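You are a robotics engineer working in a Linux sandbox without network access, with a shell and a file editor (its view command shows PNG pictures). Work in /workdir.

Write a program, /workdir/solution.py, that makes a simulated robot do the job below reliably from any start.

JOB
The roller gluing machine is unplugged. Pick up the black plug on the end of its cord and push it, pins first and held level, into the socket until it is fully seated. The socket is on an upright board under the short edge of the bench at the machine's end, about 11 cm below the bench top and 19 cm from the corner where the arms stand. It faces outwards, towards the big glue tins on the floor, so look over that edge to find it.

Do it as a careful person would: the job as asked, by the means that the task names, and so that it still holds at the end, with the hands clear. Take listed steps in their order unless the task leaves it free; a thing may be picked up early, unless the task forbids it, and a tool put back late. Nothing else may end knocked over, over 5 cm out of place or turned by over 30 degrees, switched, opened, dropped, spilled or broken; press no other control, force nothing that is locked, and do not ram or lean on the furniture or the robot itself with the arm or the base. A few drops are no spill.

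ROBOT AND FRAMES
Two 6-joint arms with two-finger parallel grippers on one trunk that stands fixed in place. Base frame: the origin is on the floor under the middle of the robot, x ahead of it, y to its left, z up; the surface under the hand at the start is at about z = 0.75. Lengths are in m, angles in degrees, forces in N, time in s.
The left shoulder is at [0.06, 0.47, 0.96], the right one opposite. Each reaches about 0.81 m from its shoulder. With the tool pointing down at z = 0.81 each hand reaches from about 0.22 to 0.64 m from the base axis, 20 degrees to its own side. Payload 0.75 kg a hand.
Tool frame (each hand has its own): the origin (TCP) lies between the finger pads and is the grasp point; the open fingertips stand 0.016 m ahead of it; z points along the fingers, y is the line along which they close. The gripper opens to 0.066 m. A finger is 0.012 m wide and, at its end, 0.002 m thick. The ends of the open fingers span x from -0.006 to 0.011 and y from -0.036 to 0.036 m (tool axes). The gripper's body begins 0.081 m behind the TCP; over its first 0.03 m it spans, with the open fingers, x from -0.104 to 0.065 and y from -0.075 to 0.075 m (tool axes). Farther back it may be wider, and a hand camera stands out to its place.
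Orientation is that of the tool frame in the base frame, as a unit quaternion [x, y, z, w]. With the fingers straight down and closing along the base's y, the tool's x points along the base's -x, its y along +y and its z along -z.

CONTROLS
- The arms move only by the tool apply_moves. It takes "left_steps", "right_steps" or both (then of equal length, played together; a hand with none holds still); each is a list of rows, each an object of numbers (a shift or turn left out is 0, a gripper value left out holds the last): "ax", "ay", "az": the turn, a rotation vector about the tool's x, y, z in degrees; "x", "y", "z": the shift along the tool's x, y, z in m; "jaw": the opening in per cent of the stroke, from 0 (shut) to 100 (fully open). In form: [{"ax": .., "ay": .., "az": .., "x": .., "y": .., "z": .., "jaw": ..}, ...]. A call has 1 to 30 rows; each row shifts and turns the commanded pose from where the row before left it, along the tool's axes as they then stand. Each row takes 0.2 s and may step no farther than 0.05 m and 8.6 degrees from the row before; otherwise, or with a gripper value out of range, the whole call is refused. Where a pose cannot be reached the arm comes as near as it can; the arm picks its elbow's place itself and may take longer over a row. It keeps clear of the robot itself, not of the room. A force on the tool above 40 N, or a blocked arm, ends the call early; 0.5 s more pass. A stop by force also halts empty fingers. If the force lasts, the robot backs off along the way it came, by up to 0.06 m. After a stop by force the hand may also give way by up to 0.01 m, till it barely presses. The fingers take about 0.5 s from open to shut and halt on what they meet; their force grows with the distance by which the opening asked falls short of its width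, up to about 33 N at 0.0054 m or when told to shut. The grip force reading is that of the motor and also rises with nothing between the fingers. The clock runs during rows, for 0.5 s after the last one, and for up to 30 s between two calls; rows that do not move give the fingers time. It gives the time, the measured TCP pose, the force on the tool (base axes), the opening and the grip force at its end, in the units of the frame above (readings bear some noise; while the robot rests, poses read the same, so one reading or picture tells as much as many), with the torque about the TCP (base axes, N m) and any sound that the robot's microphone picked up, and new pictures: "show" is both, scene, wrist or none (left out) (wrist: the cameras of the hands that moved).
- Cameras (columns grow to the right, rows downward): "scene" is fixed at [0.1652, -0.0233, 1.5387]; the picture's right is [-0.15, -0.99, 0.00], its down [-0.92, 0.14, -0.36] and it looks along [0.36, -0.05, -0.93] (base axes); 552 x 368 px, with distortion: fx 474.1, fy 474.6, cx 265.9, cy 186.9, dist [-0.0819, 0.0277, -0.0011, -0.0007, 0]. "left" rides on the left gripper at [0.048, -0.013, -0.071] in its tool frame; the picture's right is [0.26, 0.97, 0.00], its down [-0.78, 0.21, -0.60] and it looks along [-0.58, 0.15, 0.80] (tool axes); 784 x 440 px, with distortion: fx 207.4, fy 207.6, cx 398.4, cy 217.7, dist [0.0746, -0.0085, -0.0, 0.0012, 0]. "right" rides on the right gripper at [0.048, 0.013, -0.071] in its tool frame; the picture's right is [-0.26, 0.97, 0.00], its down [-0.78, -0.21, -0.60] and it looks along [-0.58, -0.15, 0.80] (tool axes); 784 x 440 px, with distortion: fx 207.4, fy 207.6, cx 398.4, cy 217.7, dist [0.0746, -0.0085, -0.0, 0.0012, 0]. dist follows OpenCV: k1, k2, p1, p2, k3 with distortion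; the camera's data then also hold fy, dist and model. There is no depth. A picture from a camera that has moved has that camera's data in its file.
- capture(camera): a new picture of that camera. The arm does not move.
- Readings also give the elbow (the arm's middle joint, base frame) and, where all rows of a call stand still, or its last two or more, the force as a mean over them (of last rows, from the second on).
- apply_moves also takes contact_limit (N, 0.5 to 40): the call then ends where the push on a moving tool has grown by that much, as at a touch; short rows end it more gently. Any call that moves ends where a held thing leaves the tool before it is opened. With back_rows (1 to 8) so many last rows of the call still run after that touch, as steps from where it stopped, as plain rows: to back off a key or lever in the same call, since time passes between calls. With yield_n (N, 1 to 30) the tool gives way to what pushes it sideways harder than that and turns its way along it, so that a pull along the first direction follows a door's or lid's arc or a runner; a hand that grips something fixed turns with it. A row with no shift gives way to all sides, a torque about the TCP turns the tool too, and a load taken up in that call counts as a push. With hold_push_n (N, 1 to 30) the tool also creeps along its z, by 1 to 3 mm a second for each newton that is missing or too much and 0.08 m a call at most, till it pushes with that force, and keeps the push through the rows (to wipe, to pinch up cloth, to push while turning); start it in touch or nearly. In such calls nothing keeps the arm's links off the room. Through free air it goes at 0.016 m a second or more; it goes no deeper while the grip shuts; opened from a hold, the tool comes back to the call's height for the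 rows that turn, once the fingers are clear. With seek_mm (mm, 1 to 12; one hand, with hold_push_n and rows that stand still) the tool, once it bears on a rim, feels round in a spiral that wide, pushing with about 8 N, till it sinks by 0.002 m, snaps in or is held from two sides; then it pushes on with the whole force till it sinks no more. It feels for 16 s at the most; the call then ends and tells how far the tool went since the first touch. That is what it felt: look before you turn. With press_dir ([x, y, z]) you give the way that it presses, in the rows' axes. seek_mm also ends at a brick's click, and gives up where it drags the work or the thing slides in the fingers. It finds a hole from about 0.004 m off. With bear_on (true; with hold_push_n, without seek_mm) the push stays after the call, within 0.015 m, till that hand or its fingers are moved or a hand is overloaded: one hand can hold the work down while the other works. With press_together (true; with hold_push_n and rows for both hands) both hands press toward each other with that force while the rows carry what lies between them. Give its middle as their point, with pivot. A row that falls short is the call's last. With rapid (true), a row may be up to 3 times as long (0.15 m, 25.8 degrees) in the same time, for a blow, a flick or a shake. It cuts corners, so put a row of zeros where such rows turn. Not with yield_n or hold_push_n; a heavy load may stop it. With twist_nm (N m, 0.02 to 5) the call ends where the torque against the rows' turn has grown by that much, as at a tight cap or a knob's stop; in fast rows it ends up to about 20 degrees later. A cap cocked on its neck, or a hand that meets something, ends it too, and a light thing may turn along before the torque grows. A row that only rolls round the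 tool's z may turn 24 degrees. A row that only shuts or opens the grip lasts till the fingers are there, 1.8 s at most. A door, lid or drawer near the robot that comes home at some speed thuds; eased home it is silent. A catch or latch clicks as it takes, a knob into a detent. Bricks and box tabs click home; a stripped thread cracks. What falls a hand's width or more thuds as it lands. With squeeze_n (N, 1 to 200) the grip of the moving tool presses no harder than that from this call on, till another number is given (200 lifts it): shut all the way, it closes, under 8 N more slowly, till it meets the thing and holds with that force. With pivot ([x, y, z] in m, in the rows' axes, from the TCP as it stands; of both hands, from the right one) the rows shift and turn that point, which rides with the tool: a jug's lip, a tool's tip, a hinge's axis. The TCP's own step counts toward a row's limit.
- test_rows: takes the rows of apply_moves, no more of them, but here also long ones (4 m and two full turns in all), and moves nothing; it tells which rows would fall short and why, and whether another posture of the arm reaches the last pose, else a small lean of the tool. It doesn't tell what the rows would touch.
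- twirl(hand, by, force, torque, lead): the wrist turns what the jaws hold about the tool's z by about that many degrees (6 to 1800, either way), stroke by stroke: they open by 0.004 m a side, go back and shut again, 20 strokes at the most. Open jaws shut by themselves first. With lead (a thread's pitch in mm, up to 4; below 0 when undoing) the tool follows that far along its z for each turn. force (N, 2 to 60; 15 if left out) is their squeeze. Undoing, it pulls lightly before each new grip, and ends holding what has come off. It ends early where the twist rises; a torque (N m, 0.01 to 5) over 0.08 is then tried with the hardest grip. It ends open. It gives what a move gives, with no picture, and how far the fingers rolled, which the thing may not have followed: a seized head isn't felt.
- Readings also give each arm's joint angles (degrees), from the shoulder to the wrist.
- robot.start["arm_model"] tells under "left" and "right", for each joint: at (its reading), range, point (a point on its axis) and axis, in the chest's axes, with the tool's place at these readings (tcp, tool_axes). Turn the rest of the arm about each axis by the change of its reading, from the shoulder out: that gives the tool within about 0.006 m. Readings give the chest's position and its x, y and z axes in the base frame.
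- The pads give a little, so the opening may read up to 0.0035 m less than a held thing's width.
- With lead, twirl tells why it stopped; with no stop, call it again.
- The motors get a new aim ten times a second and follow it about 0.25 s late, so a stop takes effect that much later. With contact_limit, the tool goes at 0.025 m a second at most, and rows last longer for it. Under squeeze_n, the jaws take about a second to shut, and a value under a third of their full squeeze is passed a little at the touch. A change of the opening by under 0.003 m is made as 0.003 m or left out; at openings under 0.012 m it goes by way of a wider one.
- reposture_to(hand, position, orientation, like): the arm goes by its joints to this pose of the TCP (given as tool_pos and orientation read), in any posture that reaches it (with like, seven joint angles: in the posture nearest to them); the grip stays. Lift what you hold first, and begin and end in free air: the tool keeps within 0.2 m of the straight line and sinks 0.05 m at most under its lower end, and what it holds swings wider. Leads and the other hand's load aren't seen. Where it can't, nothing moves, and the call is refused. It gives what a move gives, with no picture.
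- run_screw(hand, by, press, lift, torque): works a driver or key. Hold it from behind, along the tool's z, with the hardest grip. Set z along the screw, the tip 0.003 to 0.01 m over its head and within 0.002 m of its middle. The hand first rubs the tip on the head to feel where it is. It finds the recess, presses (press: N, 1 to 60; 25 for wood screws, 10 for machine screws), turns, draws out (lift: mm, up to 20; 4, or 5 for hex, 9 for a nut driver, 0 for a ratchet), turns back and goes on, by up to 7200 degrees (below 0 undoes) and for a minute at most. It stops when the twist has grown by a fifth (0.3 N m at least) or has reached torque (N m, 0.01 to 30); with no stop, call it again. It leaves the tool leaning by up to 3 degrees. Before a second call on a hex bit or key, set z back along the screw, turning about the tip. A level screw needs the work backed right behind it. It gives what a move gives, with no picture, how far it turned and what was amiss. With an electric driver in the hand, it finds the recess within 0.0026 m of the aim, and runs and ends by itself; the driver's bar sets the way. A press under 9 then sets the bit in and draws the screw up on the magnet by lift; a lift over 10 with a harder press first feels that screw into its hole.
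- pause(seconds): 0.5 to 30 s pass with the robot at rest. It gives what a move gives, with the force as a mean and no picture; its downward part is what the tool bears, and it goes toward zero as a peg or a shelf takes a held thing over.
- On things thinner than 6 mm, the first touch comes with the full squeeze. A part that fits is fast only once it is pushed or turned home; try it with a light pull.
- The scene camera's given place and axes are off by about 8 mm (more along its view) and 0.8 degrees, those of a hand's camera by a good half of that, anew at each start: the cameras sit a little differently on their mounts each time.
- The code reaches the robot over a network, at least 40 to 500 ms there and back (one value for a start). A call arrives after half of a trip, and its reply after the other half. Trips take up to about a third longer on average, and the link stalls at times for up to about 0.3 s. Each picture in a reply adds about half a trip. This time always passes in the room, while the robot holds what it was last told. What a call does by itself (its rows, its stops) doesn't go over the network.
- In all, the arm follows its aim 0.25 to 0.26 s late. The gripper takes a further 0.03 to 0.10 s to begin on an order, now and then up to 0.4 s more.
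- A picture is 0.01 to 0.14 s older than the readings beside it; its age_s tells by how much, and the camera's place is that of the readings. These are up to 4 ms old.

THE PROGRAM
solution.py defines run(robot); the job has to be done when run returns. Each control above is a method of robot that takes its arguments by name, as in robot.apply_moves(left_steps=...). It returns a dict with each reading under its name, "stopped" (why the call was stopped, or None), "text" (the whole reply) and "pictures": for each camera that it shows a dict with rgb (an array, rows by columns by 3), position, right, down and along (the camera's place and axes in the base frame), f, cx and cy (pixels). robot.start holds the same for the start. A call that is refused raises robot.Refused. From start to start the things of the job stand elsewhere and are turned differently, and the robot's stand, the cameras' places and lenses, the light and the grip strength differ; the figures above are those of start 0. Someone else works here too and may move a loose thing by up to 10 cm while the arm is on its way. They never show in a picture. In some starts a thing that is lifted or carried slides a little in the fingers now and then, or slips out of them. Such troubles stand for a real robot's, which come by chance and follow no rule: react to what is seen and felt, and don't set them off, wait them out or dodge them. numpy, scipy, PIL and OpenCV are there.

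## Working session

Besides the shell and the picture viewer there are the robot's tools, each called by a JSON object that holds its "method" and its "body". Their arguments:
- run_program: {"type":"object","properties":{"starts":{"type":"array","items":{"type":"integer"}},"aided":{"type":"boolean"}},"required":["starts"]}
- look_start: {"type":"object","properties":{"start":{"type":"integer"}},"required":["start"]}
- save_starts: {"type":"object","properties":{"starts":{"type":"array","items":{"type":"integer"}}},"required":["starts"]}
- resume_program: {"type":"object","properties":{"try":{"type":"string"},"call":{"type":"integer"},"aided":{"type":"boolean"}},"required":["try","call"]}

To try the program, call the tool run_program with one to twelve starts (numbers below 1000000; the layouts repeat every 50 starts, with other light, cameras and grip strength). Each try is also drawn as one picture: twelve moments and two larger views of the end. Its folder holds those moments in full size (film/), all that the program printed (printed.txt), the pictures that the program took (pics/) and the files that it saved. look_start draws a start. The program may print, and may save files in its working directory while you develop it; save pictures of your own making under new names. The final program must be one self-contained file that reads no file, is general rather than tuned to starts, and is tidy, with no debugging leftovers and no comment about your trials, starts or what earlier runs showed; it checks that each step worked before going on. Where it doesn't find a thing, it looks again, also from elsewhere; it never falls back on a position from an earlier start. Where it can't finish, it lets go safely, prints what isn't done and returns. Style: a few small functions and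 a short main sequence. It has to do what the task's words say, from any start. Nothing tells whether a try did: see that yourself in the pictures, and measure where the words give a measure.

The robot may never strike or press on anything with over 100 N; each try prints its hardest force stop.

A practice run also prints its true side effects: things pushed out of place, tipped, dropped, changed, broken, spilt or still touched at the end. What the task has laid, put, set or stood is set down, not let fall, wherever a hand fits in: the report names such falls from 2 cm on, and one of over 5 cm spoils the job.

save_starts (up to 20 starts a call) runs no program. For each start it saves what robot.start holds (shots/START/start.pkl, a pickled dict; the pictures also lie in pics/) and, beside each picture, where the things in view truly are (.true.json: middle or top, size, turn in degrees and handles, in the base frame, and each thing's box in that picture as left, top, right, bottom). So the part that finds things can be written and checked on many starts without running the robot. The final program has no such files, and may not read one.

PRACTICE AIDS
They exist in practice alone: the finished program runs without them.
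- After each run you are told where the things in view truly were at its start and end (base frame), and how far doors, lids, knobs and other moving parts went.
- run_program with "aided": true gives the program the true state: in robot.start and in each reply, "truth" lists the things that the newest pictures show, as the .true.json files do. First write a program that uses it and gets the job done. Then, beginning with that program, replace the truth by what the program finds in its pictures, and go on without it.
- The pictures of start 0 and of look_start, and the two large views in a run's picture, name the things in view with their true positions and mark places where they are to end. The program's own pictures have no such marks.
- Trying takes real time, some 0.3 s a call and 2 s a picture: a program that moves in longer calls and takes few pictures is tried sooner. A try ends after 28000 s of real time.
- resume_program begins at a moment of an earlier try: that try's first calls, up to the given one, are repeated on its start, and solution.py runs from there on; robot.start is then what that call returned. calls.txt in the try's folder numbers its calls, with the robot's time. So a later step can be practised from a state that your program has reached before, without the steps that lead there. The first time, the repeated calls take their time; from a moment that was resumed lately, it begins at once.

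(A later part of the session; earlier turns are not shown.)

```bash
cd /workdir && cat src/d_job.py
```

```text
# ---------------------------------------------------------------- finding the socket and the plug

FACING = turn(x=-90)           # the socket faces +y; a plug turned like this has its cord up
HAND_OVER = turn(z=195)        # the plug upright, its cord towards the left hand
ON_BOTH_PINS = [turn(x=tilt) for tilt in (-45, 0, 25, 45)]                     # how the plug may rest on the bench
ON_ONE_PIN = [turn(x=tilt) @ turn(y=way * roll)
              for tilt, roll in ((24, 28), (18, 48), (5, 68), (-32, 35)) for way in (1, -1)]
TAKING, PLUGGING = (44, 50, 74, 75, 44, 110), (38, 33, 95, 46, 20, -61)        # postures of the left arm
RESTING = np.array([4, -16, 118, 0, 77, 4])
RAISING = np.array([0, -12, 0, 0, 0, 0])
SURVEY = turn(z=45) @ turn(y=160) @ shift(0.03, 0, -0.13)                      # the right tool, looking at the origin


def find_socket(left):
    """Looks back under the bench's edge, from further places if need be."""
    guesses = [shift(x, y, BENCH - 0.11) @ FACING
               for x in np.arange(0.33, 0.64, 0.025) for y in np.arange(-0.12, 0.12, 0.015)]
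    for place in ((0.46, 0.13, 0.75), (0.40, 0.14, 0.72), (0.52, 0.14, 0.72), (0.46, 0.19, 0.78)):
        left.go(shift(*place) @ turn(x=-15) @ HAND_OVER @ boot_grip(50, 30), near=TAKING, jaw=100)
        view = left.look(calibrate=True)
        score, socket = best(view.find(SOCKET, at, 0.015, (5, 5, 5)) for at in view.search(SOCKET, guesses, 16, keep=3))
        if score > 0.6:
            return socket
    raise Trouble("the socket was not found")


def right_way_round(view, corner, plug):
    """The body looks the same end for end. The boot tells which end is which, and cannot point into the bench."""
    def evidence(at):
        _, tilt, roll = Rotation.from_matrix(at[:3, :3]).as_euler("ZXY", degrees=True)
        in_bench = tilt + abs(roll) / 4 > 36 and carry(at, BOOT)[:, 1].max() < corner[1] - 0.008
        return boot_showing(view, at) - 0.6 * in_bench

    other = plug @ turn(z=180)
    return other if evidence(other) > evidence(plug) + 0.15 else plug


def plug_on_bench(view, corner, spots, spread, expected=None):
    """The plug in a view of the bench, as expected or resting anyhow at one of the spots; or None."""
    turns = [turn(z=yaw) @ stance for yaw in range(0, 360, 20) for stance in ON_BOTH_PINS + ON_ONE_PIN]
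    fits = [view.find(PLUG, shift(*spot), spread, (15, 6, 10), turns) for spot in spots]
    if expected is not None:
        score, plug = view.find(PLUG, expected, 0.025, (8, 8, 8))
        fits.append((score + 0.05, plug))
    score, plug = best((score - ((at[2, 3] - LYING) / 0.06) ** 2, at) for score, at in fits)
    return right_way_round(view, corner, plug) if score > 0.55 else None


def find_plug(robot, left, right, corner):
    """The plug as the right hand sees it, and a test for what stands round it."""
    scene = View(robot.capture(camera="scene")["pictures"]["scene"])
    scene.hidden = scene.cover([carry(arm.tool, HAND) for arm in (left, right)])
    seen = plug_on_bench(scene, corner, dark_spots(scene, corner), 0.008)
    spots = [shift(*corner + step, LYING) for step in ((0.13, -0.1), (0.05, -0.18), (0.19, -0.03))]
    for spot in spots if seen is None else [seen] + spots:
        right.go(shift(*spot[:3, 3]) @ SURVEY, near=(45, 40, 70, 0, 60, 0), damping=0.01, jaw=100)
        view = right.look(calibrate=True)
        plug = plug_on_bench(view, corner, dark_spots(view, corner), 0.025, seen)
        if plug is not None:
            if spot is seen and np.linalg.norm((plug - seen)[:2, 3]) < 0.05:
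                scene.place = shift(*(plug - seen)[:3, 3]) @ scene.place
            return plug, clutter_test(scene, corner, plug[:3, 3])
    raise Trouble("the plug was not found")


def follow(view, shape, guess, spread, name):
    """A thing that should be near the guess; searched for more widely if it is not."""
    found = view.find(shape, guess, spread, (5, 5, 5))
    if found[0] < 0.65:
        turns = [turn(*by) for by in itertools.product((-14, 0, 14), repeat=3) if np.count_nonzero(by) < 3]
        score, at = view.find(shape, guess, spread + 0.008, (8, 8, 8), turns)
        found = best([found, (score - 0.05, at)])
    if found[0] < 0.5:
        raise Trouble(f"the {name} is not where it should be")
    return found[1]


# ---------------------------------------------------------------- picking the plug up and handing it over

BODY_GRIPS = [*itertools.product((-60, -45, -30, 0, 10, 20, 30, 45, 60, 72), (0, -12, 12, -25, 25)),
              *itertools.product((15, 30), (-70, 70))]


def body_grip(lean, side, flip):
    """The right tool in the plug's frame: across the body, leaning away from the cord, from behind or from a side.
    From far round a side it takes the body's nose, clear of the pins."""
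    axes = turn(y=side) @ turn(x=-lean) @ aim((0, 0, -1), (0, flip, 0))
    return shift(y=0.005 if abs(side) < 45 else 0.014) @ axes @ shift(-0.003, 0, -0.007)


def boot_grip(rise, swing):
    """The left tool in the plug's frame: across the cord's boot, slanting towards the body."""
    along = (turn(y=-swing) @ turn(x=rise))[:3, :3] @ (0, 0, -1)
    return shift(0, -0.0235, 0) @ aim(along, (0, 1, 0)) @ shift(-0.008, 0, -0.016)


def usable_boot_grips(left, socket):
    """The best grip first. The farther the socket, the more the hand has to point along the arm;
    pointing more than that takes the wrist towards its stops."""
    grips = []
    for grip, spare in ((boot_grip(50, 30), 3), (boot_grip(46, 35), 3), (boot_grip(43, 42), -np.inf)):
        joints = left.nearest(socket @ shift(z=0.02), inv(grip), PLUGGING, 0.01)
        if joints[3] % 180 < 140 if grips else left.high[1] - joints[1] > spare:
            grips.append(grip)
    return grips


def choose_meeting(left, socket, grip):
    """Where the plug changes hands: over the bench's end, and well within the left arm's reach."""
    for nearer, yaw in ((0.06, 0), (0.075, 5), (0.09, 10), (0.105, 15)):
        meeting = shift(socket[0, 3] - nearer, socket[1, 3] - 0.10, BENCH + 0.07) @ turn(z=yaw) @ HAND_OVER
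        if left.high[1] - left.nearest(meeting, inv(grip), TAKING, 0.01)[1] > 7:
            break
    return meeting


def strain(joints):
    """How hard a posture is on the arm: 0 when it is well within its reach."""
    _, shoulder, elbow, _, wrist, roll = joints
    return np.maximum(0, (shoulder - 67, 45 - elbow, 18 - elbow, 15 - wrist, abs(roll) - 165)) @ (9, 0.6, 3, 3, 3)


def crowding(cluttered, tool):
    """How low the hand's corners and open fingertips hang over the bench and over the things on it."""
    corners, tips = carry(tool, HAND_CORNERS), carry(tool, OPEN_TIPS)
    height, lowest_tip = (corners[:, 2] - BENCH) / MM, (tips[:, 2].min() - BENCH) / MM
    over_things = 0.5 * cluttered(corners) @ np.maximum(170 - height, 0)
    return over_things + 2 * max(0, 60 - height.min()) + 20 * max(0, 30 - height.min(), 8 - lowest_tip)


def rated_postures(arm, tool, cluttered):
    return [(strain(joints) + crowding(cluttered, tool), joints) for joints in arm.postures(tool)]


def cord_up(plug):
    return plug[2, 1] < -0.4


def destinations(plug, meeting, lean, side, flip):
    """Where a grip can take the plug: a cost, the pose, and whether it changes hands there.
    A grip that leaves the left hand no room only serves to put the plug where a better grip reaches it."""
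    if abs(side) > 45:
        return [(0, shift(-0.06, 0, 0.02) @ meeting @ turn(x=-6) @ turn(y=-side / 3), True)]
    tightness = max(0, 20 - lean - side / 4) * (3 if flip > 0 else 1.25)
    if tightness <= 30:
        return [(tightness, meeting @ turn(y=-side / 3), True)]
    nearer = shift(*meeting[:3, 3] + (-0.04, 0.02, -0.02))
    stance = turn(z=-60) @ turn(x=-45) if cord_up(plug) else turn(z=heading(plug, 0) + 10) @ turn(x=12)
    return [(100 + abs(yaw), nearer @ turn(z=yaw) @ stance, False) for yaw in (0, -30, 30)]


def choose_body_grip(right, plug, cluttered, meeting, wound):
    """The grip, the postures for taking and giving, and whether the plug changes hands. The cord unwinds on the way."""
    choices = []
    for (lean, side), flip in itertools.product(BODY_GRIPS, (1, -1)):
        grip, slant = body_grip(lean, side, flip), 9 * abs(side) ** 0.5 + 0.2 * abs(lean - 25)
        for tightness, goal, changes_hands in destinations(plug, meeting, lean, side, flip):
            unwind = heading(goal, wound) - heading(plug, wound)
            ends = [rated_postures(right, at @ grip, cluttered) for at in (plug, goal)]
            for (taking, take), (giving, give) in itertools.product(*ends):
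                winds = abs((give - take) @ (1, 0, 0, 0, 0, -1) - unwind) > 180
                choices.append((slant + tightness + taking + giving + 90 * winds, grip, take, give, changes_hands))
    insist(choices, "the plug is out of reach")
    return min(choices, key=lambda choice: choice[0])[1:]


def hover(right, tool, posture, height):
    """Takes the open hand to a height over this pose; gives the view from there."""
    insist(right.go(shift(z=height) @ tool, near=posture, stride=0.02), "the right hand met something")
    return right.look(calibrate=True)


def carry_low(right, joints):
    """Takes the plug to these joints, level and low over the bench."""
    height = right.forward(joints)[0][2, 3]
    for step in np.linspace(right.joints, joints, 4)[1:]:
        tool, jac = right.forward(step)
        rise = max(height - tool[2, 3], BENCH + 0.05 - carry(tool, HAND_CORNERS)[:, 2].min())
        step[1] += np.degrees(rise / jac[2, 1])
        insist(right.holds() and right.reach(step, stride=0.02) and right.holds(), "the plug left the right hand")


def pick_up(right, plug, cluttered, corner, meeting, wound):
    """Takes the plug by its body and holds it out. It plans anew if the plug looks otherwise from near."""
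    for _ in range(3):
        grip, take, give, changes_hands = choose_body_grip(right, plug, cluttered, meeting, wound)
        _p('grip', _grip(grip), take, give, changes_hands)
        right.reach(take + RAISING)
        view = hover(right, plug @ grip, take, 0.05)
        planned, plug = plug, plug_on_bench(view, corner, [plug[:3, 3]], 0.012, plug)
        insist(plug is not None, "the plug is not where it was")
        if np.linalg.norm(between(planned, plug)[3:]) < 18:
            break
        right.reach(right.joints + RAISING)
    plug = follow(hover(right, plug @ grip, take, 0.02), PLUG, plug, 0.006, "plug")
    insist(right.go(plug @ grip, within=0.002, stride=0.015), "the right hand met something")
    across = np.abs(grip[:3, 1]) @ np.ptp(BODY, axis=0)
    insist(right.take(inv(grip), 0.022, across + 0.004), "the plug was not gripped")
    insist(right.go(shift(z=0.04) @ right.tool, stride=0.015), "the plug was not lifted")
    carry_low(right, give)
    if not changes_hands:
        right.taken_at = right.joints
        raise Trouble("the plug had to be put within better reach")


def plug_on_offer(view, right, guess, spread):
    """The plug between the right fingers or on the bench, as the left hand sees it."""
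    in_front = fingers(right.width + 0.001, 16, -60) if right.holds() else []
    shape = PLUG + [(carry(inv(right.held), part), None) for part in in_front]
    turns = [turn(z=yaw) @ turn(x=tilt) for yaw in (-7, 0, 7) for tilt in (-16, -8, 0, 8, 16)]
    score, plug = view.find(shape, guess, spread, (6, 6, 6), turns)
    return plug if score > 0.65 else follow(view, shape, guess, spread + 0.01, "plug")


def check_hold(left, grip, degrees):
    """Sees how the plug sits in the left hand, which has to be within so many degrees of the grip."""
    insist(left.holds(), "the plug left the left hand")
    left.held = inv(left.tool) @ follow(left.look(), PLUG, left.tool @ left.held, 0.006, "plug")
    _p('   held', between(inv(grip), left.held) * (1e3, 1e3, 1e3, 1, 1, 1))
    insist(np.linalg.norm(between(inv(grip), left.held)[3:]) < degrees, "the plug sits askew in the left hand")


def take_boot(left, right, plug, grip, posture):
    """The left hand closes in on the plug, picture by picture, and takes it by the boot.
    The fingers come narrow and from above, so that their tips do not catch a cord that curls sideways."""
    for back, spread, jaw in ((0.08, 0.05, 100), (0.045, 0.012, 38), (0.02, 0.006, 38)):
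        done = left.go(plug @ grip @ shift(0.007, 0, -back), near=posture, damping=0.01, stride=back / 2, jaw=jaw)
        insist(done, "the left hand met something")
        plug = plug_on_offer(left.look(calibrate=back > 0.05), right, plug, spread)
    for _ in range(4):
        insist(left.go(plug @ grip, within=0.001, stride=0.01), "the left hand met something")
        plug = plug_on_offer(left.look(), right, plug, 0.004)
        _p('   boot', between(plug @ grip, left.tool) * (1e3, 1e3, 1e3, 1, 1, 1))
        if np.linalg.norm(between(plug @ grip, left.tool)[:3]) < 0.0025:
            break
    insist(left.take(inv(left.tool) @ plug, 0.008, 0.012), "the boot was not gripped")


def direct_grip(left, plug, cluttered, grips):
    """If the plug's boot points up within the left hand's easy reach, a grip and a posture for it; else None."""
    for grip in grips if cord_up(plug) else ():
        for cost, posture in rated_postures(left, plug @ grip, cluttered):
            if cost < 40 and posture[2] > 42:
                return grip, posture
    return None


def fetch(left, right, plug, cluttered, corner, meeting, wound, grips):
    """Gets the plug into the left hand, as a rule by way of the right one; gives the grip."""
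    direct = direct_grip(left, plug, cluttered, grips)
    grip, posture = direct or (grips[0], TAKING)
    _p('DIRECT', direct and direct[1])
    if direct:
        for arm, joints in ((right, RESTING), (left, left.joints + RAISING), (left, posture + RAISING)):
            insist(arm.reach(joints), "a hand met something")
        take_boot(left, right, plug, grip, posture)
    else:
        pick_up(right, plug, cluttered, corner, meeting, wound)
        take_boot(left, right, right.tool @ right.held, grip, posture)
        right.grip(100)
        right.go(right.tool @ shift(z=-0.06))
        right.reach(RESTING)
    check_hold(left, grip, 15)
    return grip


def set_down(arm):
    """Lowers the held plug on to the bench as it was taken: turned otherwise, its cord would twist it over."""
    plug = arm.forward(arm.taken_at)[0] @ arm.first_held
    plug = shift(z=BENCH - carry(plug, np.vstack([BODY] + PINS))[:, 2].min()) @ plug
    if np.abs(arm.joints - arm.taken_at).max() > 3:
        arm.reach(arm.taken_at + RAISING / 2, stride=0.02)
    arm.go(shift(z=-0.003) @ plug, arm.held, stride=0.01)


def clear_hands(left, right):
    """Puts a held plug back on the bench, and takes both hands up and away, open."""
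    if left.tool[2, 3] < BENCH:
        left.go(shift(y=0.05) @ left.tool, damping=0.5, stride=0.01)
        left.go(shift(z=0.16) @ left.tool, stride=0.02)
    for arm, jaw in ((left, 45), (right, 100)):
        if arm.holds():
            set_down(arm)
        arm.grip(jaw)
        arm.go(arm.tool @ shift(z=-0.05), damping=0.5, stride=0.015)
        arm.reach(arm.joints + RAISING)
        arm.reach(RESTING)


# ---------------------------------------------------------------- plugging in

ENTRIES = np.array([(-0.2, 0), (-0.2, -0.6), (0.5, 0), (-0.9, 0), (-0.2, 0.8)]) * MM        # aims at the holes
CLOSE_FIT = (2, 2, 1.5, 1.5, 1, 1)        # pixels within which edges count, round by round, when the guess is good


def plug_in_fingers(view, left):
    """The plug held by its boot. Between flat pads it swings two ways but hardly slides, unless the picture says so."""
    guess, pads = left.tool @ left.held, GRIPPED @ aim((0, 1, 0), left.held[1, :3])
    shape = [(carry(inv(pads), part), weight) for part, weight in PLUG]
    score, at = view.fit(shape, guess @ pads, guess @ pads, (0.0002, 0.0005, 0.0005, 2, 0.5, 3), CLOSE_FIT)
    _p('   pads', round(score, 2), between(guess @ pads, at) * (1e3, 1e3, 1e3, 1, 1, 1))
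    slid_score, slid = view.find(PLUG, guess, 0.004, (5, 5, 5))
    score, plug = best([(score, at @ inv(pads)), (slid_score - 0.07, slid)])
    return plug if score > 0.55 else follow(view, PLUG, guess, 0.004, "plug")


def track(view, socket):
    """The socket with its holes hidden. Its rim alone tells its pose poorly, so it is held to the last sight."""
    score, at = view.fit(SOCKET, socket, socket, [0.001] * 3 + [0.3] * 3, CLOSE_FIT)
    _p('   track', round(score, 2), between(socket, at) * (1e3, 1e3, 1e3, 1, 1, 1))
    return at if score > 0.6 else follow(view, SOCKET, socket, 0.004, "socket")


def sight(left, socket, spread=None):
    """Sees the held plug and the socket in one picture; gives the socket and the pin tips' shift and turn from it."""
    insist(left.holds(), "the plug left the left hand")
    view = left.look()
    plug = plug_in_fingers(view, left)
    left.held = inv(left.tool) @ plug
    view.hidden |= view.cover([carry(plug, part) for part in [BODY, BOOT] + PINS], 3)
    socket = follow(view, SOCKET, socket, spread, "socket") if spread else track(view, socket)
    _p('   tips', between(socket, plug @ PIN_TIPS) * (1e3, 1e3, 1e3, 1, 1, 1), _depth())
    return socket, between(socket, plug @ PIN_TIPS)


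def least_yaw(left):
    """The plug may have rolled between the pads.
    Turned less than this about its cord, it would take the hand into the bench's edge."""
    along = left.held[2, :3]
    return np.degrees(np.arctan2(along[0], -along[2])) - 45


def line_up(left, socket, miss, entry):
    """Steers the pin tips to the mouths of the holes, picture by picture; gives the last sight."""
    for _ in range(10):
        yaw = max(0, least_yaw(left))
        gap, lined_up = miss[2], np.hypot(*miss[:2] - entry) < 0.002 and np.linalg.norm(miss[3:] - (0, yaw, 0)) < 6
        if gap < (0.0008 if lined_up else -0.003):
            break
        goal = shift(*entry, -0.0015 if lined_up and gap < 0.003 else max(0.6 * gap - 0.001, 0.001)) @ turn(y=yaw)
        left.go(socket @ goal, left.held @ PIN_TIPS, damping=0.1 if gap > 0.008 else 0.5, stride=0.01)
        socket, miss = sight(left, socket)
    return socket, miss


def urge(left, socket, miss, entry, force):
    """Pushes the pins in, or draws them out, and gives a new sight. Once the holes' mouths guide them, the plug rolls
    between the pads, and the hand keeps the boot behind them. Past the mouths it pushes along the line down to them,
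    the steeper the more the plug noses down."""
    past_mouths, pitch = miss[2] < -0.003, np.clip(miss[3], 0, 6)
    tips = shift(*miss[:2] if past_mouths else entry, miss[2])
    if miss[2] > -0.0012:
        goal, held = tips @ turn(y=max(0, least_yaw(left))), PIN_TIPS
        way = socket[:3, :3] @ (0, 0, -1)
    else:
        goal = tips @ inv(PIN_TIPS) @ GRIPPED
        held = GRIPPED @ turn(x=-miss[3] * (force < 0), y=-max(miss[4], least_yaw(left)))
        way = (socket @ turn(y=miss[4]))[:3, :3] @ (0, 0.7 + 0.11 * pitch if past_mouths else 0.2 * pitch, -1)
    left.press(socket @ goal, left.held @ held, force * way)
    _p('   force', force)
    return sight(left, socket)


def slide_in(left, socket, miss, entry):
    """Pushes ever harder while the plug stays about level, and draws back if that fails;
    gives the socket, and whether the pins now bear the plug."""
    for force in (3, 5, 7, 9, 11, 13, 15, 18):
        if miss[2] > -0.009 and (force <= 7 or miss[2] < -0.003) and miss[3] < 7.5:
            socket, miss = urge(left, socket, miss, entry, force)
    for force in (-3, -6, -9, -12) if miss[2] > -0.0065 else ():
        if miss[2] < -0.003:
            socket, miss = urge(left, socket, miss, entry, force)
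    return socket, miss[2] < -0.004


def start_pins(left, socket, grip):
    """Carries the plug over the edge and gets its pins into the holes.
    Each run comes from above and afar, so that no joint has to turn back against its friction near the holes."""
    past_edge = left.nearest(shift(0, 0.07, 0.16) @ socket, left.held, PLUGGING, 0.01)
    for joints in (left.joints, past_edge):
        insist(left.reach(joints + RAISING / 2, stride=0.02), "the plug was not carried")
    check_hold(left, grip, 22)
    for entry in ENTRIES:
        for rise, gap, spread in ((0.04, 0.06, 0.03), (0.015, 0.03, 0.01), (0.005, 0.014, 0.01)):
            goal = socket @ shift(0, -rise, gap) @ turn(y=max(0, least_yaw(left)))
            insist(left.go(goal, left.held @ PIN_TIPS, stride=0.012), "the plug was not carried")
            socket, miss = sight(left, socket, spread)
        insist(np.linalg.norm(miss[3:]) < 12, "the plug cannot be held square to the socket")
        socket, entered = slide_in(left, *line_up(left, socket, miss, entry), entry)
        if entered:
            return socket
        left.go(socket @ shift(z=0.015), left.held @ PIN_TIPS, damping=0.5, stride=0.01)
    raise Trouble("the pins did not go into the holes")


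def inspect(left, socket):
    """The socket, and how far the back of the plug in it stands off its face. Looks from farther back if need be."""
    for _ in range(3):
        view = left.look()
        fingers_alone = view.hidden
        view.hidden = view.hidden | view.cover([carry(socket, block((-20, 20), (-45, 22), (0, 42), 5))])
        seen = view.find(SOCKET, socket, 0.01, (3, 3, 3))[1]
        view.hidden = fingers_alone
        guesses = [seen @ shift(z=z) for z in np.arange(0.012, 0.03, 0.003)]
        score, plug = best(view.fit(PLUG, at, at, (0.0005, 0.001, 0.003, 2, 2, 2), (2, 1.5, 1, 1)) for at in guesses)
        _p('   tips', round(score, 2), between(seen, plug @ PIN_TIPS) * (1e3, 1e3, 1e3, 1, 1, 1), _depth())
        if score > 0.45:
            return seen, between(seen, plug)[2] + 0.012
        left.go(shift(0, 0.012, 0.005) @ left.tool, damping=0.5)
    raise Trouble("the plug did not stay in the socket")


def push(left, socket, tip, back):
    """Pushes on the plug's back with shut fingertips, as near its middle as the arm reaches and towards its pins,
    ever harder till it clicks, and backs off open."""
    farthest = left.forward(left.nearest(socket @ shift(z=back), tip, left.joints, 0.2))[0] @ tip
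    spot = socket @ shift(*np.clip(between(socket, farthest)[:2], (-0.004, -0.01), 0.004))
    way = unit(carry(socket, (0, 0, -0.008)) - carry(spot, (0, 0, back)))
    _p('   spot', between(socket, spot)[:2] * 1000)
    left.grip(0)
    if left.width > 0.003:
        left.grip(100)
    else:
        left.go(spot @ shift(z=back + 0.003), tip, within=0.002, stride=0.01, damping=0.2)
        for force in (6, 12, 17, 20, 22, 24, 26, 28, 30):
            off = between(spot, left.tool @ tip)
            _p('   finger', force, off * (1e3, 1e3, 1e3, 1, 1, 1))
            if np.hypot(*off[:2]) > 0.01 or not left.press(spot @ shift(z=off[2]), tip, force * way) or left.clicked:
                break
        left.relax()
    left.go(shift(-0.005, 0.025, 0.01) @ left.tool, stride=0.01, damping=0.5)
    left.grip(100)


def press_home(left, socket, grip):
    """Lets go of the boot, which lies too far from the pins' line for a firm push, and pushes the plug's back."""
    left.relax()
    left.grip(45)
    left.go(shift(-0.015, 0.04, 0.015) @ left.tool, stride=0.01, damping=0.5)
    grip = boot_grip(42, 38) if grip[0, 2] > 0.45 else grip
    tip = inv(aim(grip[:3, 2], (0, 1, 1)) @ shift(0.002, 0, -0.016))        # rolled so that the hand clears the bench
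    left.go(socket @ shift(0, -0.01, 0.065), tip, damping=0.2, jaw=100)
    socket, back = inspect(left, socket)
    for _ in range(8):
        left.go(socket @ shift(z=0.056), tip, stride=0.01, damping=0.2)
        socket, back = inspect(left, socket)
        push(left, socket, tip, back)
        socket, back = inspect(left, socket)
        if left.clicked and back < 0.028:
            return
    raise Trouble("the plug is in the socket but did not click home")


def fetch_and_start(robot, left, right, socket, grips):
    """Gets the pins into the socket; after a mishap it clears the hands and begins again."""
    corner, meeting = socket[:2, 3] - (0.19, 0), choose_meeting(left, socket, grips[0])
    wound = 150        # within half a turn of this heading, the plug turns without putting a loop in its cord
    for tries_left in range(8, -1, -1):
        try:
            plug, cluttered = find_plug(robot, left, right, corner)
            wound = (heading(plug, wound) + heading(meeting, wound)) / 2
            grip = fetch(left, right, plug, cluttered, corner, meeting, wound, grips)
            return start_pins(left, socket, grip)
        except Trouble as trouble:
            _p('TROUBLE', trouble)
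            if not tries_left:
                raise
            print(f"Once more: {trouble}.")
            clear_hands(left, right)
            socket = find_socket(left)


def run(robot):
    left, right = Arm(robot, "left"), Arm(robot, "right")
    left.other, right.other = right, left
    try:
        right.reach(RESTING)
        socket = find_socket(left)
        grips = usable_boot_grips(left, socket)
        socket = fetch_and_start(robot, left, right, socket, grips)
        press_home(left, socket, grips[0])
        left.go(shift(-0.03, 0.06, 0.08) @ left.tool, damping=0.5)
        print("The plug is seated in the socket.")
    except (Trouble, robot.Refused) as trouble:
        print(f"The plug is not seated: {trouble}.")
        clear_hands(left, right)
```

```bash
cd /workdir && cat dev/ed.py && grep -n "slack" -B3 -A6 src_063/c_arm.py | head -80; cat src/z_debug.py; cat src/a_geometry.py
```

```text
import re
def sub(f,a,b):
    s=open(f).read(); assert s.count(a)==1,(f,a,s.count(a)); open(f,'w').write(s.replace(a,b))
def fn(f,name,new):
    s=open(f).read(); m=re.search(rf'^def {name}\(.*?(?=^\n\n\S|\Z)',s,re.S|re.M); open(f,'w').write(s[:m.start()]+new.lstrip('\n')+s[m.end():])
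A,B,C,D=('src/a_geometry.py','src/b_vision.py','src/c_arm.py','src/d_job.py')
89-        self.note(reply)
90-        self.sent = self.joints
91-
92:    def nearest(self, goal, held, joints, damping=0.1, slack=1e-6):
93-        """The joints near the given ones that bring what the tool holds nearest to goal, its place before its turn."""
94-        def misses(trial):
95-            miss = between(goal, self.forward(trial)[0] @ held)
96-            return np.r_[3 * miss[:3] / MM, miss[3:], damping * (trial - joints)]
97-
98:        low, high = self.low + 0.4, np.clip(joints, self.high - 0.05 - np.maximum(self.lead[0], 0.2), self.high) + slack
99-        return least_squares(misses, np.clip(joints, low, high), bounds=(low, high), xtol=1e-6).x
100-
101-    def drive(self, aims, jaw=None, rest=0, stride=0.04, **options):
102-        """Leads the joints' aims straight to new ones; tells whether the move ran to its end."""
103-        aims = np.clip(aims, self.low + 0.05, self.high - 0.05)
104-        for count in itertools.count(1):
--
150-
151-    def press(self, goal, held, force):
152-        """Aims the joints so that what the tool holds, held up short of goal, pushes with the force (N, base axes).
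153:        A joint at the end of its range is given slack here, lest the others' aims bend the push aside."""
154:        joints = self.nearest(goal, held, self.joints, 0.5, slack=2)
155-        tool, jac = self.forward(joints)
156-        torques = jac.T @ np.r_[force, np.cross(tool[:3, :3] @ held[:3, 3], force)]
157:        onward = self.nearest(shift(*0.005 * unit(force)) @ goal, held, joints, 0.5, slack=2) - joints
158-        return self.drive(joints + np.where(onward > -0.02, *self.lead) + torques / STIFFNESS, rest=2)
159-
160-    def relax(self):
161-        return self.drive(self.joints - SAG, rest=1)
162-
163-    def grip(self, jaw):


# ======== DEBUG (not part of the final program)
import pickle, sys, time, traceback
np.set_printoptions(precision=1, suppress=True, linewidth=220)
_F = open('debug.txt', 'w')
def _p(*a): print(*a, file=_F, flush=True)
LOG = []; STATE = dict(calls=0, truth={}, n=0, t=0)
def _ypr(T): return np.round(Rotation.from_matrix(T[:3,:3]).as_euler('ZXY',degrees=True),1)
def _grip(g):
    z = g[:3, 2]; return f"lean {np.degrees(np.arcsin(-z[1])):.0f} side {np.degrees(np.arctan2(-z[0], -z[2])):.0f} flip {np.sign(g[1, 0]):.0f}"
def _tr():
    t = STATE['truth'].get('roller gluing machine plug')
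    return '' if t is None else f"T{np.round(np.array(t['centre'])*1000)} y{t['yaw']} t{t['tilt']}"
def _depth():
    t, s = STATE['truth'].get('roller gluing machine plug'), STATE['truth'].get('socket')
    return '' if not (t and s) else f"T{(t['centre'][1]-s['centre'][1])*1000-33:.0f}/{t['tilt']}"
def _checkpoint(arm, *more):
    pickle.dump(dict(call=STATE['calls'], arm={k: v for k, v in vars(arm).items() if k not in ('robot', 'reply')}, more=more), open(f"ckpt{STATE['calls']}.pkl", 'wb'))
class _Spy:
    def __init__(s, robot):
        s._r = robot; s.start = robot.start; s.Refused = robot.Refused; s._see(robot.start)
    def _see(s, r):
        STATE['t'] = r.get('time_s') or STATE['t']
        for t in r.get('truth') or []: STATE['truth'][t['name']] = t
    def __getattr__(s, name):
        def f(**k):
            r = getattr(s._r, name)(**k); STATE['calls'] += 1; s._see(r); STATE['reply'] = r
            if r['stopped'] or 'out of reach' in r['text'] or r.get('heard'):
                _p('  !!', STATE['calls'], _who(), r['stopped'], r.get('heard'), [l[:150] for l in r['text'].split('\n') if 'reach' in l])
            return r
        return f
def _who():
    return '>'.join(f.name for f in traceback.extract_stack() if f.filename == traceback.extract_stack()[-1].filename and f.name not in ('run','_run','f','_who','_find','_drive','_look','<listcomp>','<genexpr>'))
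_find0, _drive0, _look0, _run = View.find, Arm.drive, Arm.look, run
def _find(self, shape, guess, *a, **k):
    t0 = time.process_time(); score, at = _find0(self, shape, guess, *a, **k)
    name = 'socket' if shape[0][0] is SOCKET[0][0] else 'plug' if shape[0][0] is BODY else 'tips'
    d = between(guess, at) * ([1000] * 3 + [1] * 3)
    _p(f"c{STATE['calls']} t{STATE['t']:.0f} #{len(LOG)} {_who()} {name} {score:.2f} at {at[:3,3]*1000} {_ypr(at)} d {d} ({time.process_time()-t0:.1f}s)", _tr() if name == 'plug' else '')
    LOG.append(dict(name=name, who=_who(), picture=self._pic, place=self.place.copy(), hidden=np.packbits(self.hidden > 0), shape=shape, guess=guess, args=(a, k), at=at, score=score, call=STATE['calls'], truth=dict(STATE['truth']), reply={k: v for k, v in STATE['reply'].items() if k != 'pictures'}))
    return score, at
_init0 = View.__init__
def _init(self, picture, *a): _init0(self, picture, *a); self._pic = picture
def _drive(self, aims, **k):
    ok = _drive0(self, aims, **k); r = self.reply
    if k.get("show") is None: _p(f"  c{STATE['calls']} {_who()} {self.side} p{self.tool[:3,3]*1000} q{self.joints} lag{self.sent-self.joints} w{self.width*1000:.1f} F{np.array(r.get(self.side+'_mean force') or r[self.side+'_force'])}", k or '')
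    return ok
View.find, Arm.drive, View.__init__ = _find, _drive, _init
def run(robot):
    try: _run(_Spy(robot))
    except Exception: _p(traceback.format_exc()); print(traceback.format_exc()[-300:])
    pickle.dump(LOG, open('log.pkl', 'wb'))
"""Plugs the roller gluing machine in.

The left hand's camera finds the socket under the bench's edge. The right hand picks the plug up by its body and
holds it out. The left hand takes it by the cord's boot (straight from the bench if the boot points up within reach),
steers the pins into the holes by sight, lets go, and pushes on the plug's back till it clicks home.
"""
import itertools

import cv2
import numpy as np
from scipy.optimize import least_squares
from scipy.spatial.transform import Rotation

MM = 0.001


# ---------------------------------------------------------------- poses (4 x 4 matrices)

def pose(axes=np.eye(3), origin=(0, 0, 0)):
    return np.vstack([np.column_stack([axes, origin]), [0, 0, 0, 1]])


def shift(x=0, y=0, z=0):
    return pose(origin=(x, y, z))


def turn(x=0, y=0, z=0):
    return pose(Rotation.from_rotvec((x, y, z), degrees=True).as_matrix())


def aim(z, x):
    """The turn whose z axis is z and whose x axis is nearest to x."""
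    z, y = unit(z), unit(np.cross(z, x))
    return pose(np.column_stack([np.cross(y, z), y, z]))


def unit(v):
    return np.asarray(v) / (np.linalg.norm(v, axis=-1, keepdims=True) + 1e-12)


def inv(a):
    return np.linalg.inv(a)


def carry(a, points):
    return np.asarray(points) @ a[:3, :3].T + a[:3, 3]


def between(a, b):
    """The shift and the turn (degrees) that lead from a to b, in a's axes."""
    d = inv(a) @ b
    return np.r_[d[:3, 3], Rotation.from_matrix(d[:3, :3]).as_rotvec(degrees=True)]


def moved(a, by):
    return a @ shift(*by[:3]) @ turn(*by[3:])


def heading(a, near):
    """The direction of the pose's x axis, counted so that it lies within half a turn of near."""
    return (np.degrees(np.arctan2(a[1, 0], a[0, 0])) - near + 180) % 360 + near - 180


# ---------------------------------------------------------------- shapes (convex parts, as points)

def rounded(corners, radius):
    k = np.arange(150) + 0.5
    z, angle = 1 - k / 75, 2.39996 * k
    ball = np.column_stack([np.sqrt(1 - z * z) * np.cos(angle), np.sqrt(1 - z * z) * np.sin(angle), z])
    return (np.array(corners, float)[:, None] + radius * ball).reshape(-1, 3) * MM


def block(x, y, z, radius):
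    return rounded(list(itertools.product(*[(a + radius, b - radius) for a, b in (x, y, z)])), radius)


def ring(centre, radius, axis):
    angle = np.linspace(0, 2 * np.pi, 24, endpoint=False)
    circle = radius * np.column_stack([np.cos(angle), np.sin(angle), 0 * angle])
    return (np.roll(circle, axis + 1, 1) + centre) * MM


def fingers(width, front, back):
    """The two wedges of a gripper between two depths (mm) along the tool's z."""
    tip, root = np.array([-2.2, 7.9, 0.35, 2.0]), np.array([-17.7, 17.6, 4.35, 20.4])
    cuts = [(tip + (root - tip) * (16 - z) / 46, z) for z in (front, back)]
    return [np.array([(x, side * (width / 2 / MM + y), z) for cut, z in cuts for x in cut[:2] for y in cut[2:]]) * MM
            for side in (1, -1)]


def finger_shape(width, back):
    """The fingers' outline from their tips to a depth (mm) along the tool's z."""
    return [(part, 1) for part in fingers(width, 16, back)] + [(part, None) for part in fingers(width, back + 1, -60)]


# A shape lists its parts with a weight for their outlines: above 0 for a dark part, below 0 for a bright one,
# None for a part that only hides others.
# The plug's origin is the middle of its body, its pins point along -z and its cord along -y.
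# The socket's origin is the middle of its face, and its z points out of the face.
BODY = block((-18, 18), (-20, 20), (-12, 12), 6)
BOOT = np.vstack([ring((0, y, 0), 5.5, 1) for y in (-18, -35.5)])
PINS = [rounded([(x, 0, -12), (x, 0, -28.7)], 2.3) for x in (-9.5, 9.5)]
PLUG = [(BODY, 1), (BOOT, 1)]
SOCKET = [(block((-42, 42), (-42, 42), (-9.5, 0), 3), -0.5)] + [(ring((x, 0, 0.4), 2.65, 2), 3) for x in (-9.5, 9.5)]
PIN_TIPS, GRIPPED = shift(z=-0.031), shift(y=-0.027)
HAND = block((-110, 75), (-85, 85), (-230, 20), 5)
HAND_CORNERS = np.array([(x, side * y, z) for side in (1, -1) for x, y, z in
                         ((22, 75, -81), (-22, 75, -81), (65, 25, -67), (-104, 25, -95))]) * MM
OPEN_TIPS = np.array([(3, 35, 16), (3, -35, 16)]) * MM
BENCH = 0.75
LYING = BENCH + 0.025        # the height of the plug's middle on the bench
```

```bash
cd /workdir && cat src/b_vision.py
```

```text
# ---------------------------------------------------------------- seeing

GLARE = 0.35        # pixels by which the bright side of an edge spreads over the dark one


def best(fits):
    return max(fits, key=lambda fit: fit[0], default=(0, None))


class View:
    """A picture, the camera that took it, and the fitting of outlines to its edges."""

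    def __init__(self, picture):
        axes = np.column_stack([picture[k] for k in ("right", "down", "along")])
        self.place = pose(axes, picture["position"])
        self.lens = np.array([[picture["f"], 0, picture["cx"]], [0, picture["fy"], picture["cy"]], [0, 0, 1]])
        self.dist = np.array(picture["dist"], float)
        self.rgb = np.asarray(picture["rgb"], np.float32)
        self.grey = self.rgb @ np.float32([0.45, 0.45, 0.1])
        self.level = cv2.GaussianBlur(self.grey, (0, 0), 5) + 15
        self.logs = np.log(cv2.GaussianBlur(self.rgb, (0, 0), 0.8) + 12)
        self.warmth = self.logs[..., 0] - self.logs[..., 2]
        self.size = np.array(self.grey.shape[::-1])
        self.hidden = np.zeros(self.grey.shape, np.uint8)

    def pixels(self, points):
        p = carry(inv(self.place), points)
        xy = p[:, :2] / np.maximum(p[:, 2:], 0.2 * np.linalg.norm(p, axis=1, keepdims=True))
        r2 = np.minimum((xy * xy).sum(1, keepdims=True), 4)
        xy = xy * (1 + self.dist[0] * r2 + self.dist[1] * r2 * r2) + r2 * self.dist[3:1:-1] \
            + 2 * xy * (xy @ self.dist[3:1:-1])[:, None]
        return xy * self.lens.diagonal()[:2] + self.lens[:2, 2]

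    def rays(self, pixels):
        xy = cv2.undistortPoints(np.float64(pixels).reshape(-1, 1, 2), self.lens, self.dist)[:, 0]
        return np.column_stack([xy, np.ones(len(xy))]) @ self.place[:3, :3].T

    def cover(self, parts, margin=0):
        mask = np.zeros(self.grey.shape, np.uint8)
        for part in parts:
            hull = np.int32(np.round(cv2.convexHull(np.float32(self.pixels(part)))))
            cv2.fillConvexPoly(mask, hull, 1)
            if margin:
                cv2.polylines(mask, [hull], True, 1, 2 * margin)
        return mask

    def outline(self, shape, at):
        """Points on the shape's outline (own frame), their outward normals in the picture, and their signs."""
        found, hulls = [], []
        for part, sign in shape:
            uv = self.pixels(carry(at, part))
            k = cv2.convexHull(np.float32(uv), returnPoints=False)[:, 0]
            hulls.append(uv[k])
            if sign is not None:
                k = np.r_[k, k[0]]
                run = np.r_[0, np.cumsum(np.linalg.norm(np.diff(uv[k], axis=0), axis=1))]
                s = np.arange(0, run[-1], 2.0)
                on, ahead, behind = (np.column_stack([np.interp((s + d) % run[-1], run, c)
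                                                      for c in np.column_stack([uv[k], part[k]]).T])
                                     for d in (0, 1, -1))
                normal = unit((ahead - behind)[:, 1::-1] * (1, -1))
                found.append(np.column_stack([on, normal, np.full(len(s), sign), np.full(len(s), len(hulls) - 1)]))
        found = np.vstack(found)
        found = found[np.all((found[:, :2] > 3) & (found[:, :2] < self.size - 4), axis=1)]
        for i, hull in enumerate(hulls):
            sides = unit((np.roll(hull, -1, 0) - hull)[:, ::-1] * (1, -1))
            outside = (found[:, :2] @ sides.T - (hull * sides).sum(1)).max(1) > 1.5
            found = found[outside | (found[:, 8] == i) | (found[:, 7] * (shape[i][1] or 0) < 0)]
        found = found[self.hidden[np.int32(found[:, 1]), np.int32(found[:, 0])] == 0]
        return found[:, 2:5], found[:, 5:7], found[:, 7]

    def slopes(self, blur):
        soft = cv2.GaussianBlur(self.grey, (0, 0), blur)
        return np.dstack(np.gradient(soft)[::-1]) * (blur + 0.7) / self.level[..., None]

    @staticmethod
    def edges(slopes, uv, normal, sign):
        """How strongly the picture brightens outwards (sign above 0) or darkens (below 0) at uv[point, k]."""
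        rise = (cv2.remap(slopes, np.float32(uv), None, cv2.INTER_LINEAR) * normal[:, None]).sum(2)
        return rise * np.sign(sign)[:, None]

    def search(self, shape, guesses, reach, keep):
        """Slides each guess across the picture by up to reach pixels; gives the best poses."""
        slopes, ranked = self.slopes(1.8), []
        steps = np.array(list(itertools.product(np.arange(-reach, reach + 1, 2.0), repeat=2)))
        for at in guesses:
            points, normal, sign = (a[::2] for a in self.outline(shape, at))
            if len(points) > 8:
                uv = self.pixels(carry(at, points))[:, None] + steps
                score = np.abs(sign) @ np.tanh(self.edges(slopes, uv, normal, sign) / 0.15) / (np.abs(sign).sum() + 8)
                here = self.pixels([at[:3, 3]])[0]
                rays = unit(self.rays([here, here + steps[score.argmax()]]))
                slide = (rays[1] - rays[0]) * np.linalg.norm(at[:3, 3] - self.place[:3, 3])
                ranked.append((score.max(), shift(*slide) @ at))
        return [at for _, at in sorted(ranked, key=lambda r: -r[0])[:keep]]

    def fit(self, shape, at, prior, doubt, widths=(3, 3, 2, 2, 1.5, 1.5, 1, 1)):
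        """Draws the outline on to the edges, held to prior with the doubt (m, degrees); gives a score and the pose."""
        slopes, across = self.slopes(0.7), np.arange(-8, 8.1, 0.25)
        stiffness, tiny = np.diag(1 / np.square(doubt)), np.array([1e-5] * 3 + [1e-2] * 3)
        for width in widths:
            points, normal, sign = self.outline(shape, at)
            if len(points) < 10:
                return 0, at
            uv = self.pixels(carry(at, points))
            outward = (across - GLARE * np.sign(sign)[:, None])[..., None] * normal[:, None]
            edge = np.maximum(self.edges(slopes, uv[:, None] + outward, normal, sign), 0)
            peak, inner = np.zeros_like(edge), edge[:, 1:-1]
            peak[:, 1:-1] = np.tanh(inner / 0.12) ** 2 * (inner > edge[:, :-2]) * (inner >= edge[:, 2:])
            jac = np.column_stack([((self.pixels(carry(moved(at, d), points)) - uv) * normal).sum(1)
                                   for d in np.diag(tiny)]) / tiny
            step = np.zeros(6)
            for _ in range(4):
                like = peak * np.exp(-0.5 * ((across - (jac @ step)[:, None]) / width) ** 2)
                like *= np.abs(sign)[:, None] / (like.sum(1, keepdims=True) + 0.25)
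                weight = like.sum(1)[:, None] / (4 * width ** 2)
                step = np.linalg.solve(jac.T @ (weight * jac) + stiffness,
                                       jac.T @ (like @ across) / (4 * width ** 2) + stiffness @ between(at, prior))
            at = moved(at, step)
        agree = (np.sqrt(peak) * np.exp(-0.5 * (across - (jac @ step)[:, None]) ** 2)).max(1)
        return np.abs(sign) @ agree / (np.abs(sign).sum() + 10), at

    def find(self, shape, guess, spread, doubt, turns=(np.eye(4),)):
        """The best fit within spread (m) of the guess, tried with each of the turns: its score and its pose."""
        sight = guess[:3, 3] - self.place[:3, 3]
        far = np.linalg.norm(sight)
        depths = 0.03 * np.arange(-int(spread / far / 0.03), int(spread / far / 0.03) + 1)
        guesses = [shift(*sight * depth) @ guess @ other for depth in depths for other in turns]
        starts = self.search(shape, guesses, 2 * np.ceil(0.6 * spread / far * self.lens[0, 0]), 6 + len(turns) // 7)
        return best([(0, guess)] + [self.fit(shape, at, at, [spread] * 3 + list(doubt)) for at in starts])

    def from_above(self, low, high, level):
        """A map of the level plane between two corners, 2 mm a pixel: its points and how far each is from black."""
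        x, y = np.meshgrid(np.arange(low[0], high[0], 2 * MM), np.arange(low[1], high[1], 2 * MM))
        points = np.dstack([x, y, np.full(x.shape, level)])
        uv = np.float32(self.pixels(points.reshape(-1, 3)).reshape(*x.shape, 2))
        gaudy = np.minimum(self.logs[..., 1], np.log(180)) + 2 * np.abs(self.warmth + 0.15)
        gaudy[self.hidden > 0] = np.nan
        return points, cv2.remap(np.float32(gaudy), uv, None, cv2.INTER_NEAREST, borderValue=np.nan)


def dark_spots(view, corner):
    """The three likeliest places on the bench where a dark, plug-sized thing has bare wood beside it."""
    points, gaudy = view.from_above(corner + (-0.08, -0.42), corner + (0.46, 0.11), LYING)

    def round_about(radius):
        angles = np.linspace(0, 2 * np.pi, 24, endpoint=False)
        steps = np.int32(np.round(radius * np.column_stack([np.cos(angles), np.sin(angles)])))
        return np.sort([np.roll(gaudy, step, (0, 1)) for step in steps], axis=0)

    score = np.nan_to_num(round_about(21)[7:14].mean(0) - np.maximum(round_about(6)[20], round_about(2)[20]))
    score[np.isnan(round_about(21)[17] + round_about(12)[23])] = 0
    score = cv2.GaussianBlur(score, (0, 0), 2)
    peaks = (score == cv2.dilate(score, np.ones((31, 31)))) & (score > 0.4)
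    peaks[:35], peaks[-35:], peaks[:, :35], peaks[:, -35:] = (False,) * 4
    return points[peaks][np.argsort(-score[peaks])[:3]]


def boot_showing(view, plug):
    """How much of the boot's place beside the body looks black (up to 1), or like wood, lit or shaded (down to -1)."""
    body, boot, about = (view.cover([carry(plug, part)]) for part in (BODY, BOOT, 2 * BODY))
    if not np.any(about > body):
        return 0
    black = view.grey < 0.75 * np.percentile(view.grey[about > body], 70)
    black &= view.warmth < np.median(view.warmth[about > body]) - 0.08
    return np.where(black, 1, -1)[boot > body].sum() / (boot.sum() + 1)


def clutter_test(view, corner, spot):
    """A function that tells which points are seen against things on the bench, other than the one at the spot."""
    def patch(x, y):
        return view.cover([np.r_[corner, BENCH] + block(x, y, (0, 0), 0)])

    logs = np.log(cv2.medianBlur(np.uint8(view.rgb), 13) + 12.0)
    logs -= np.median(logs[patch((45, 280), (-220, -45)) > 0], axis=0)
    not_wood = (np.abs(logs).max(2) > 0.5) | (np.ptp(logs, axis=2) > 0.14)
    not_wood[view.cover([spot + ring((0, 0, 0), 40, 2)]) > 0] = False
    clutter = cv2.dilate(not_wood * patch((45, 560), (-500, -45)), np.ones((21, 21))).T
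    return lambda points: clutter[tuple(np.int32(np.clip(view.pixels(points), 0, view.size - 1)).T)]
```

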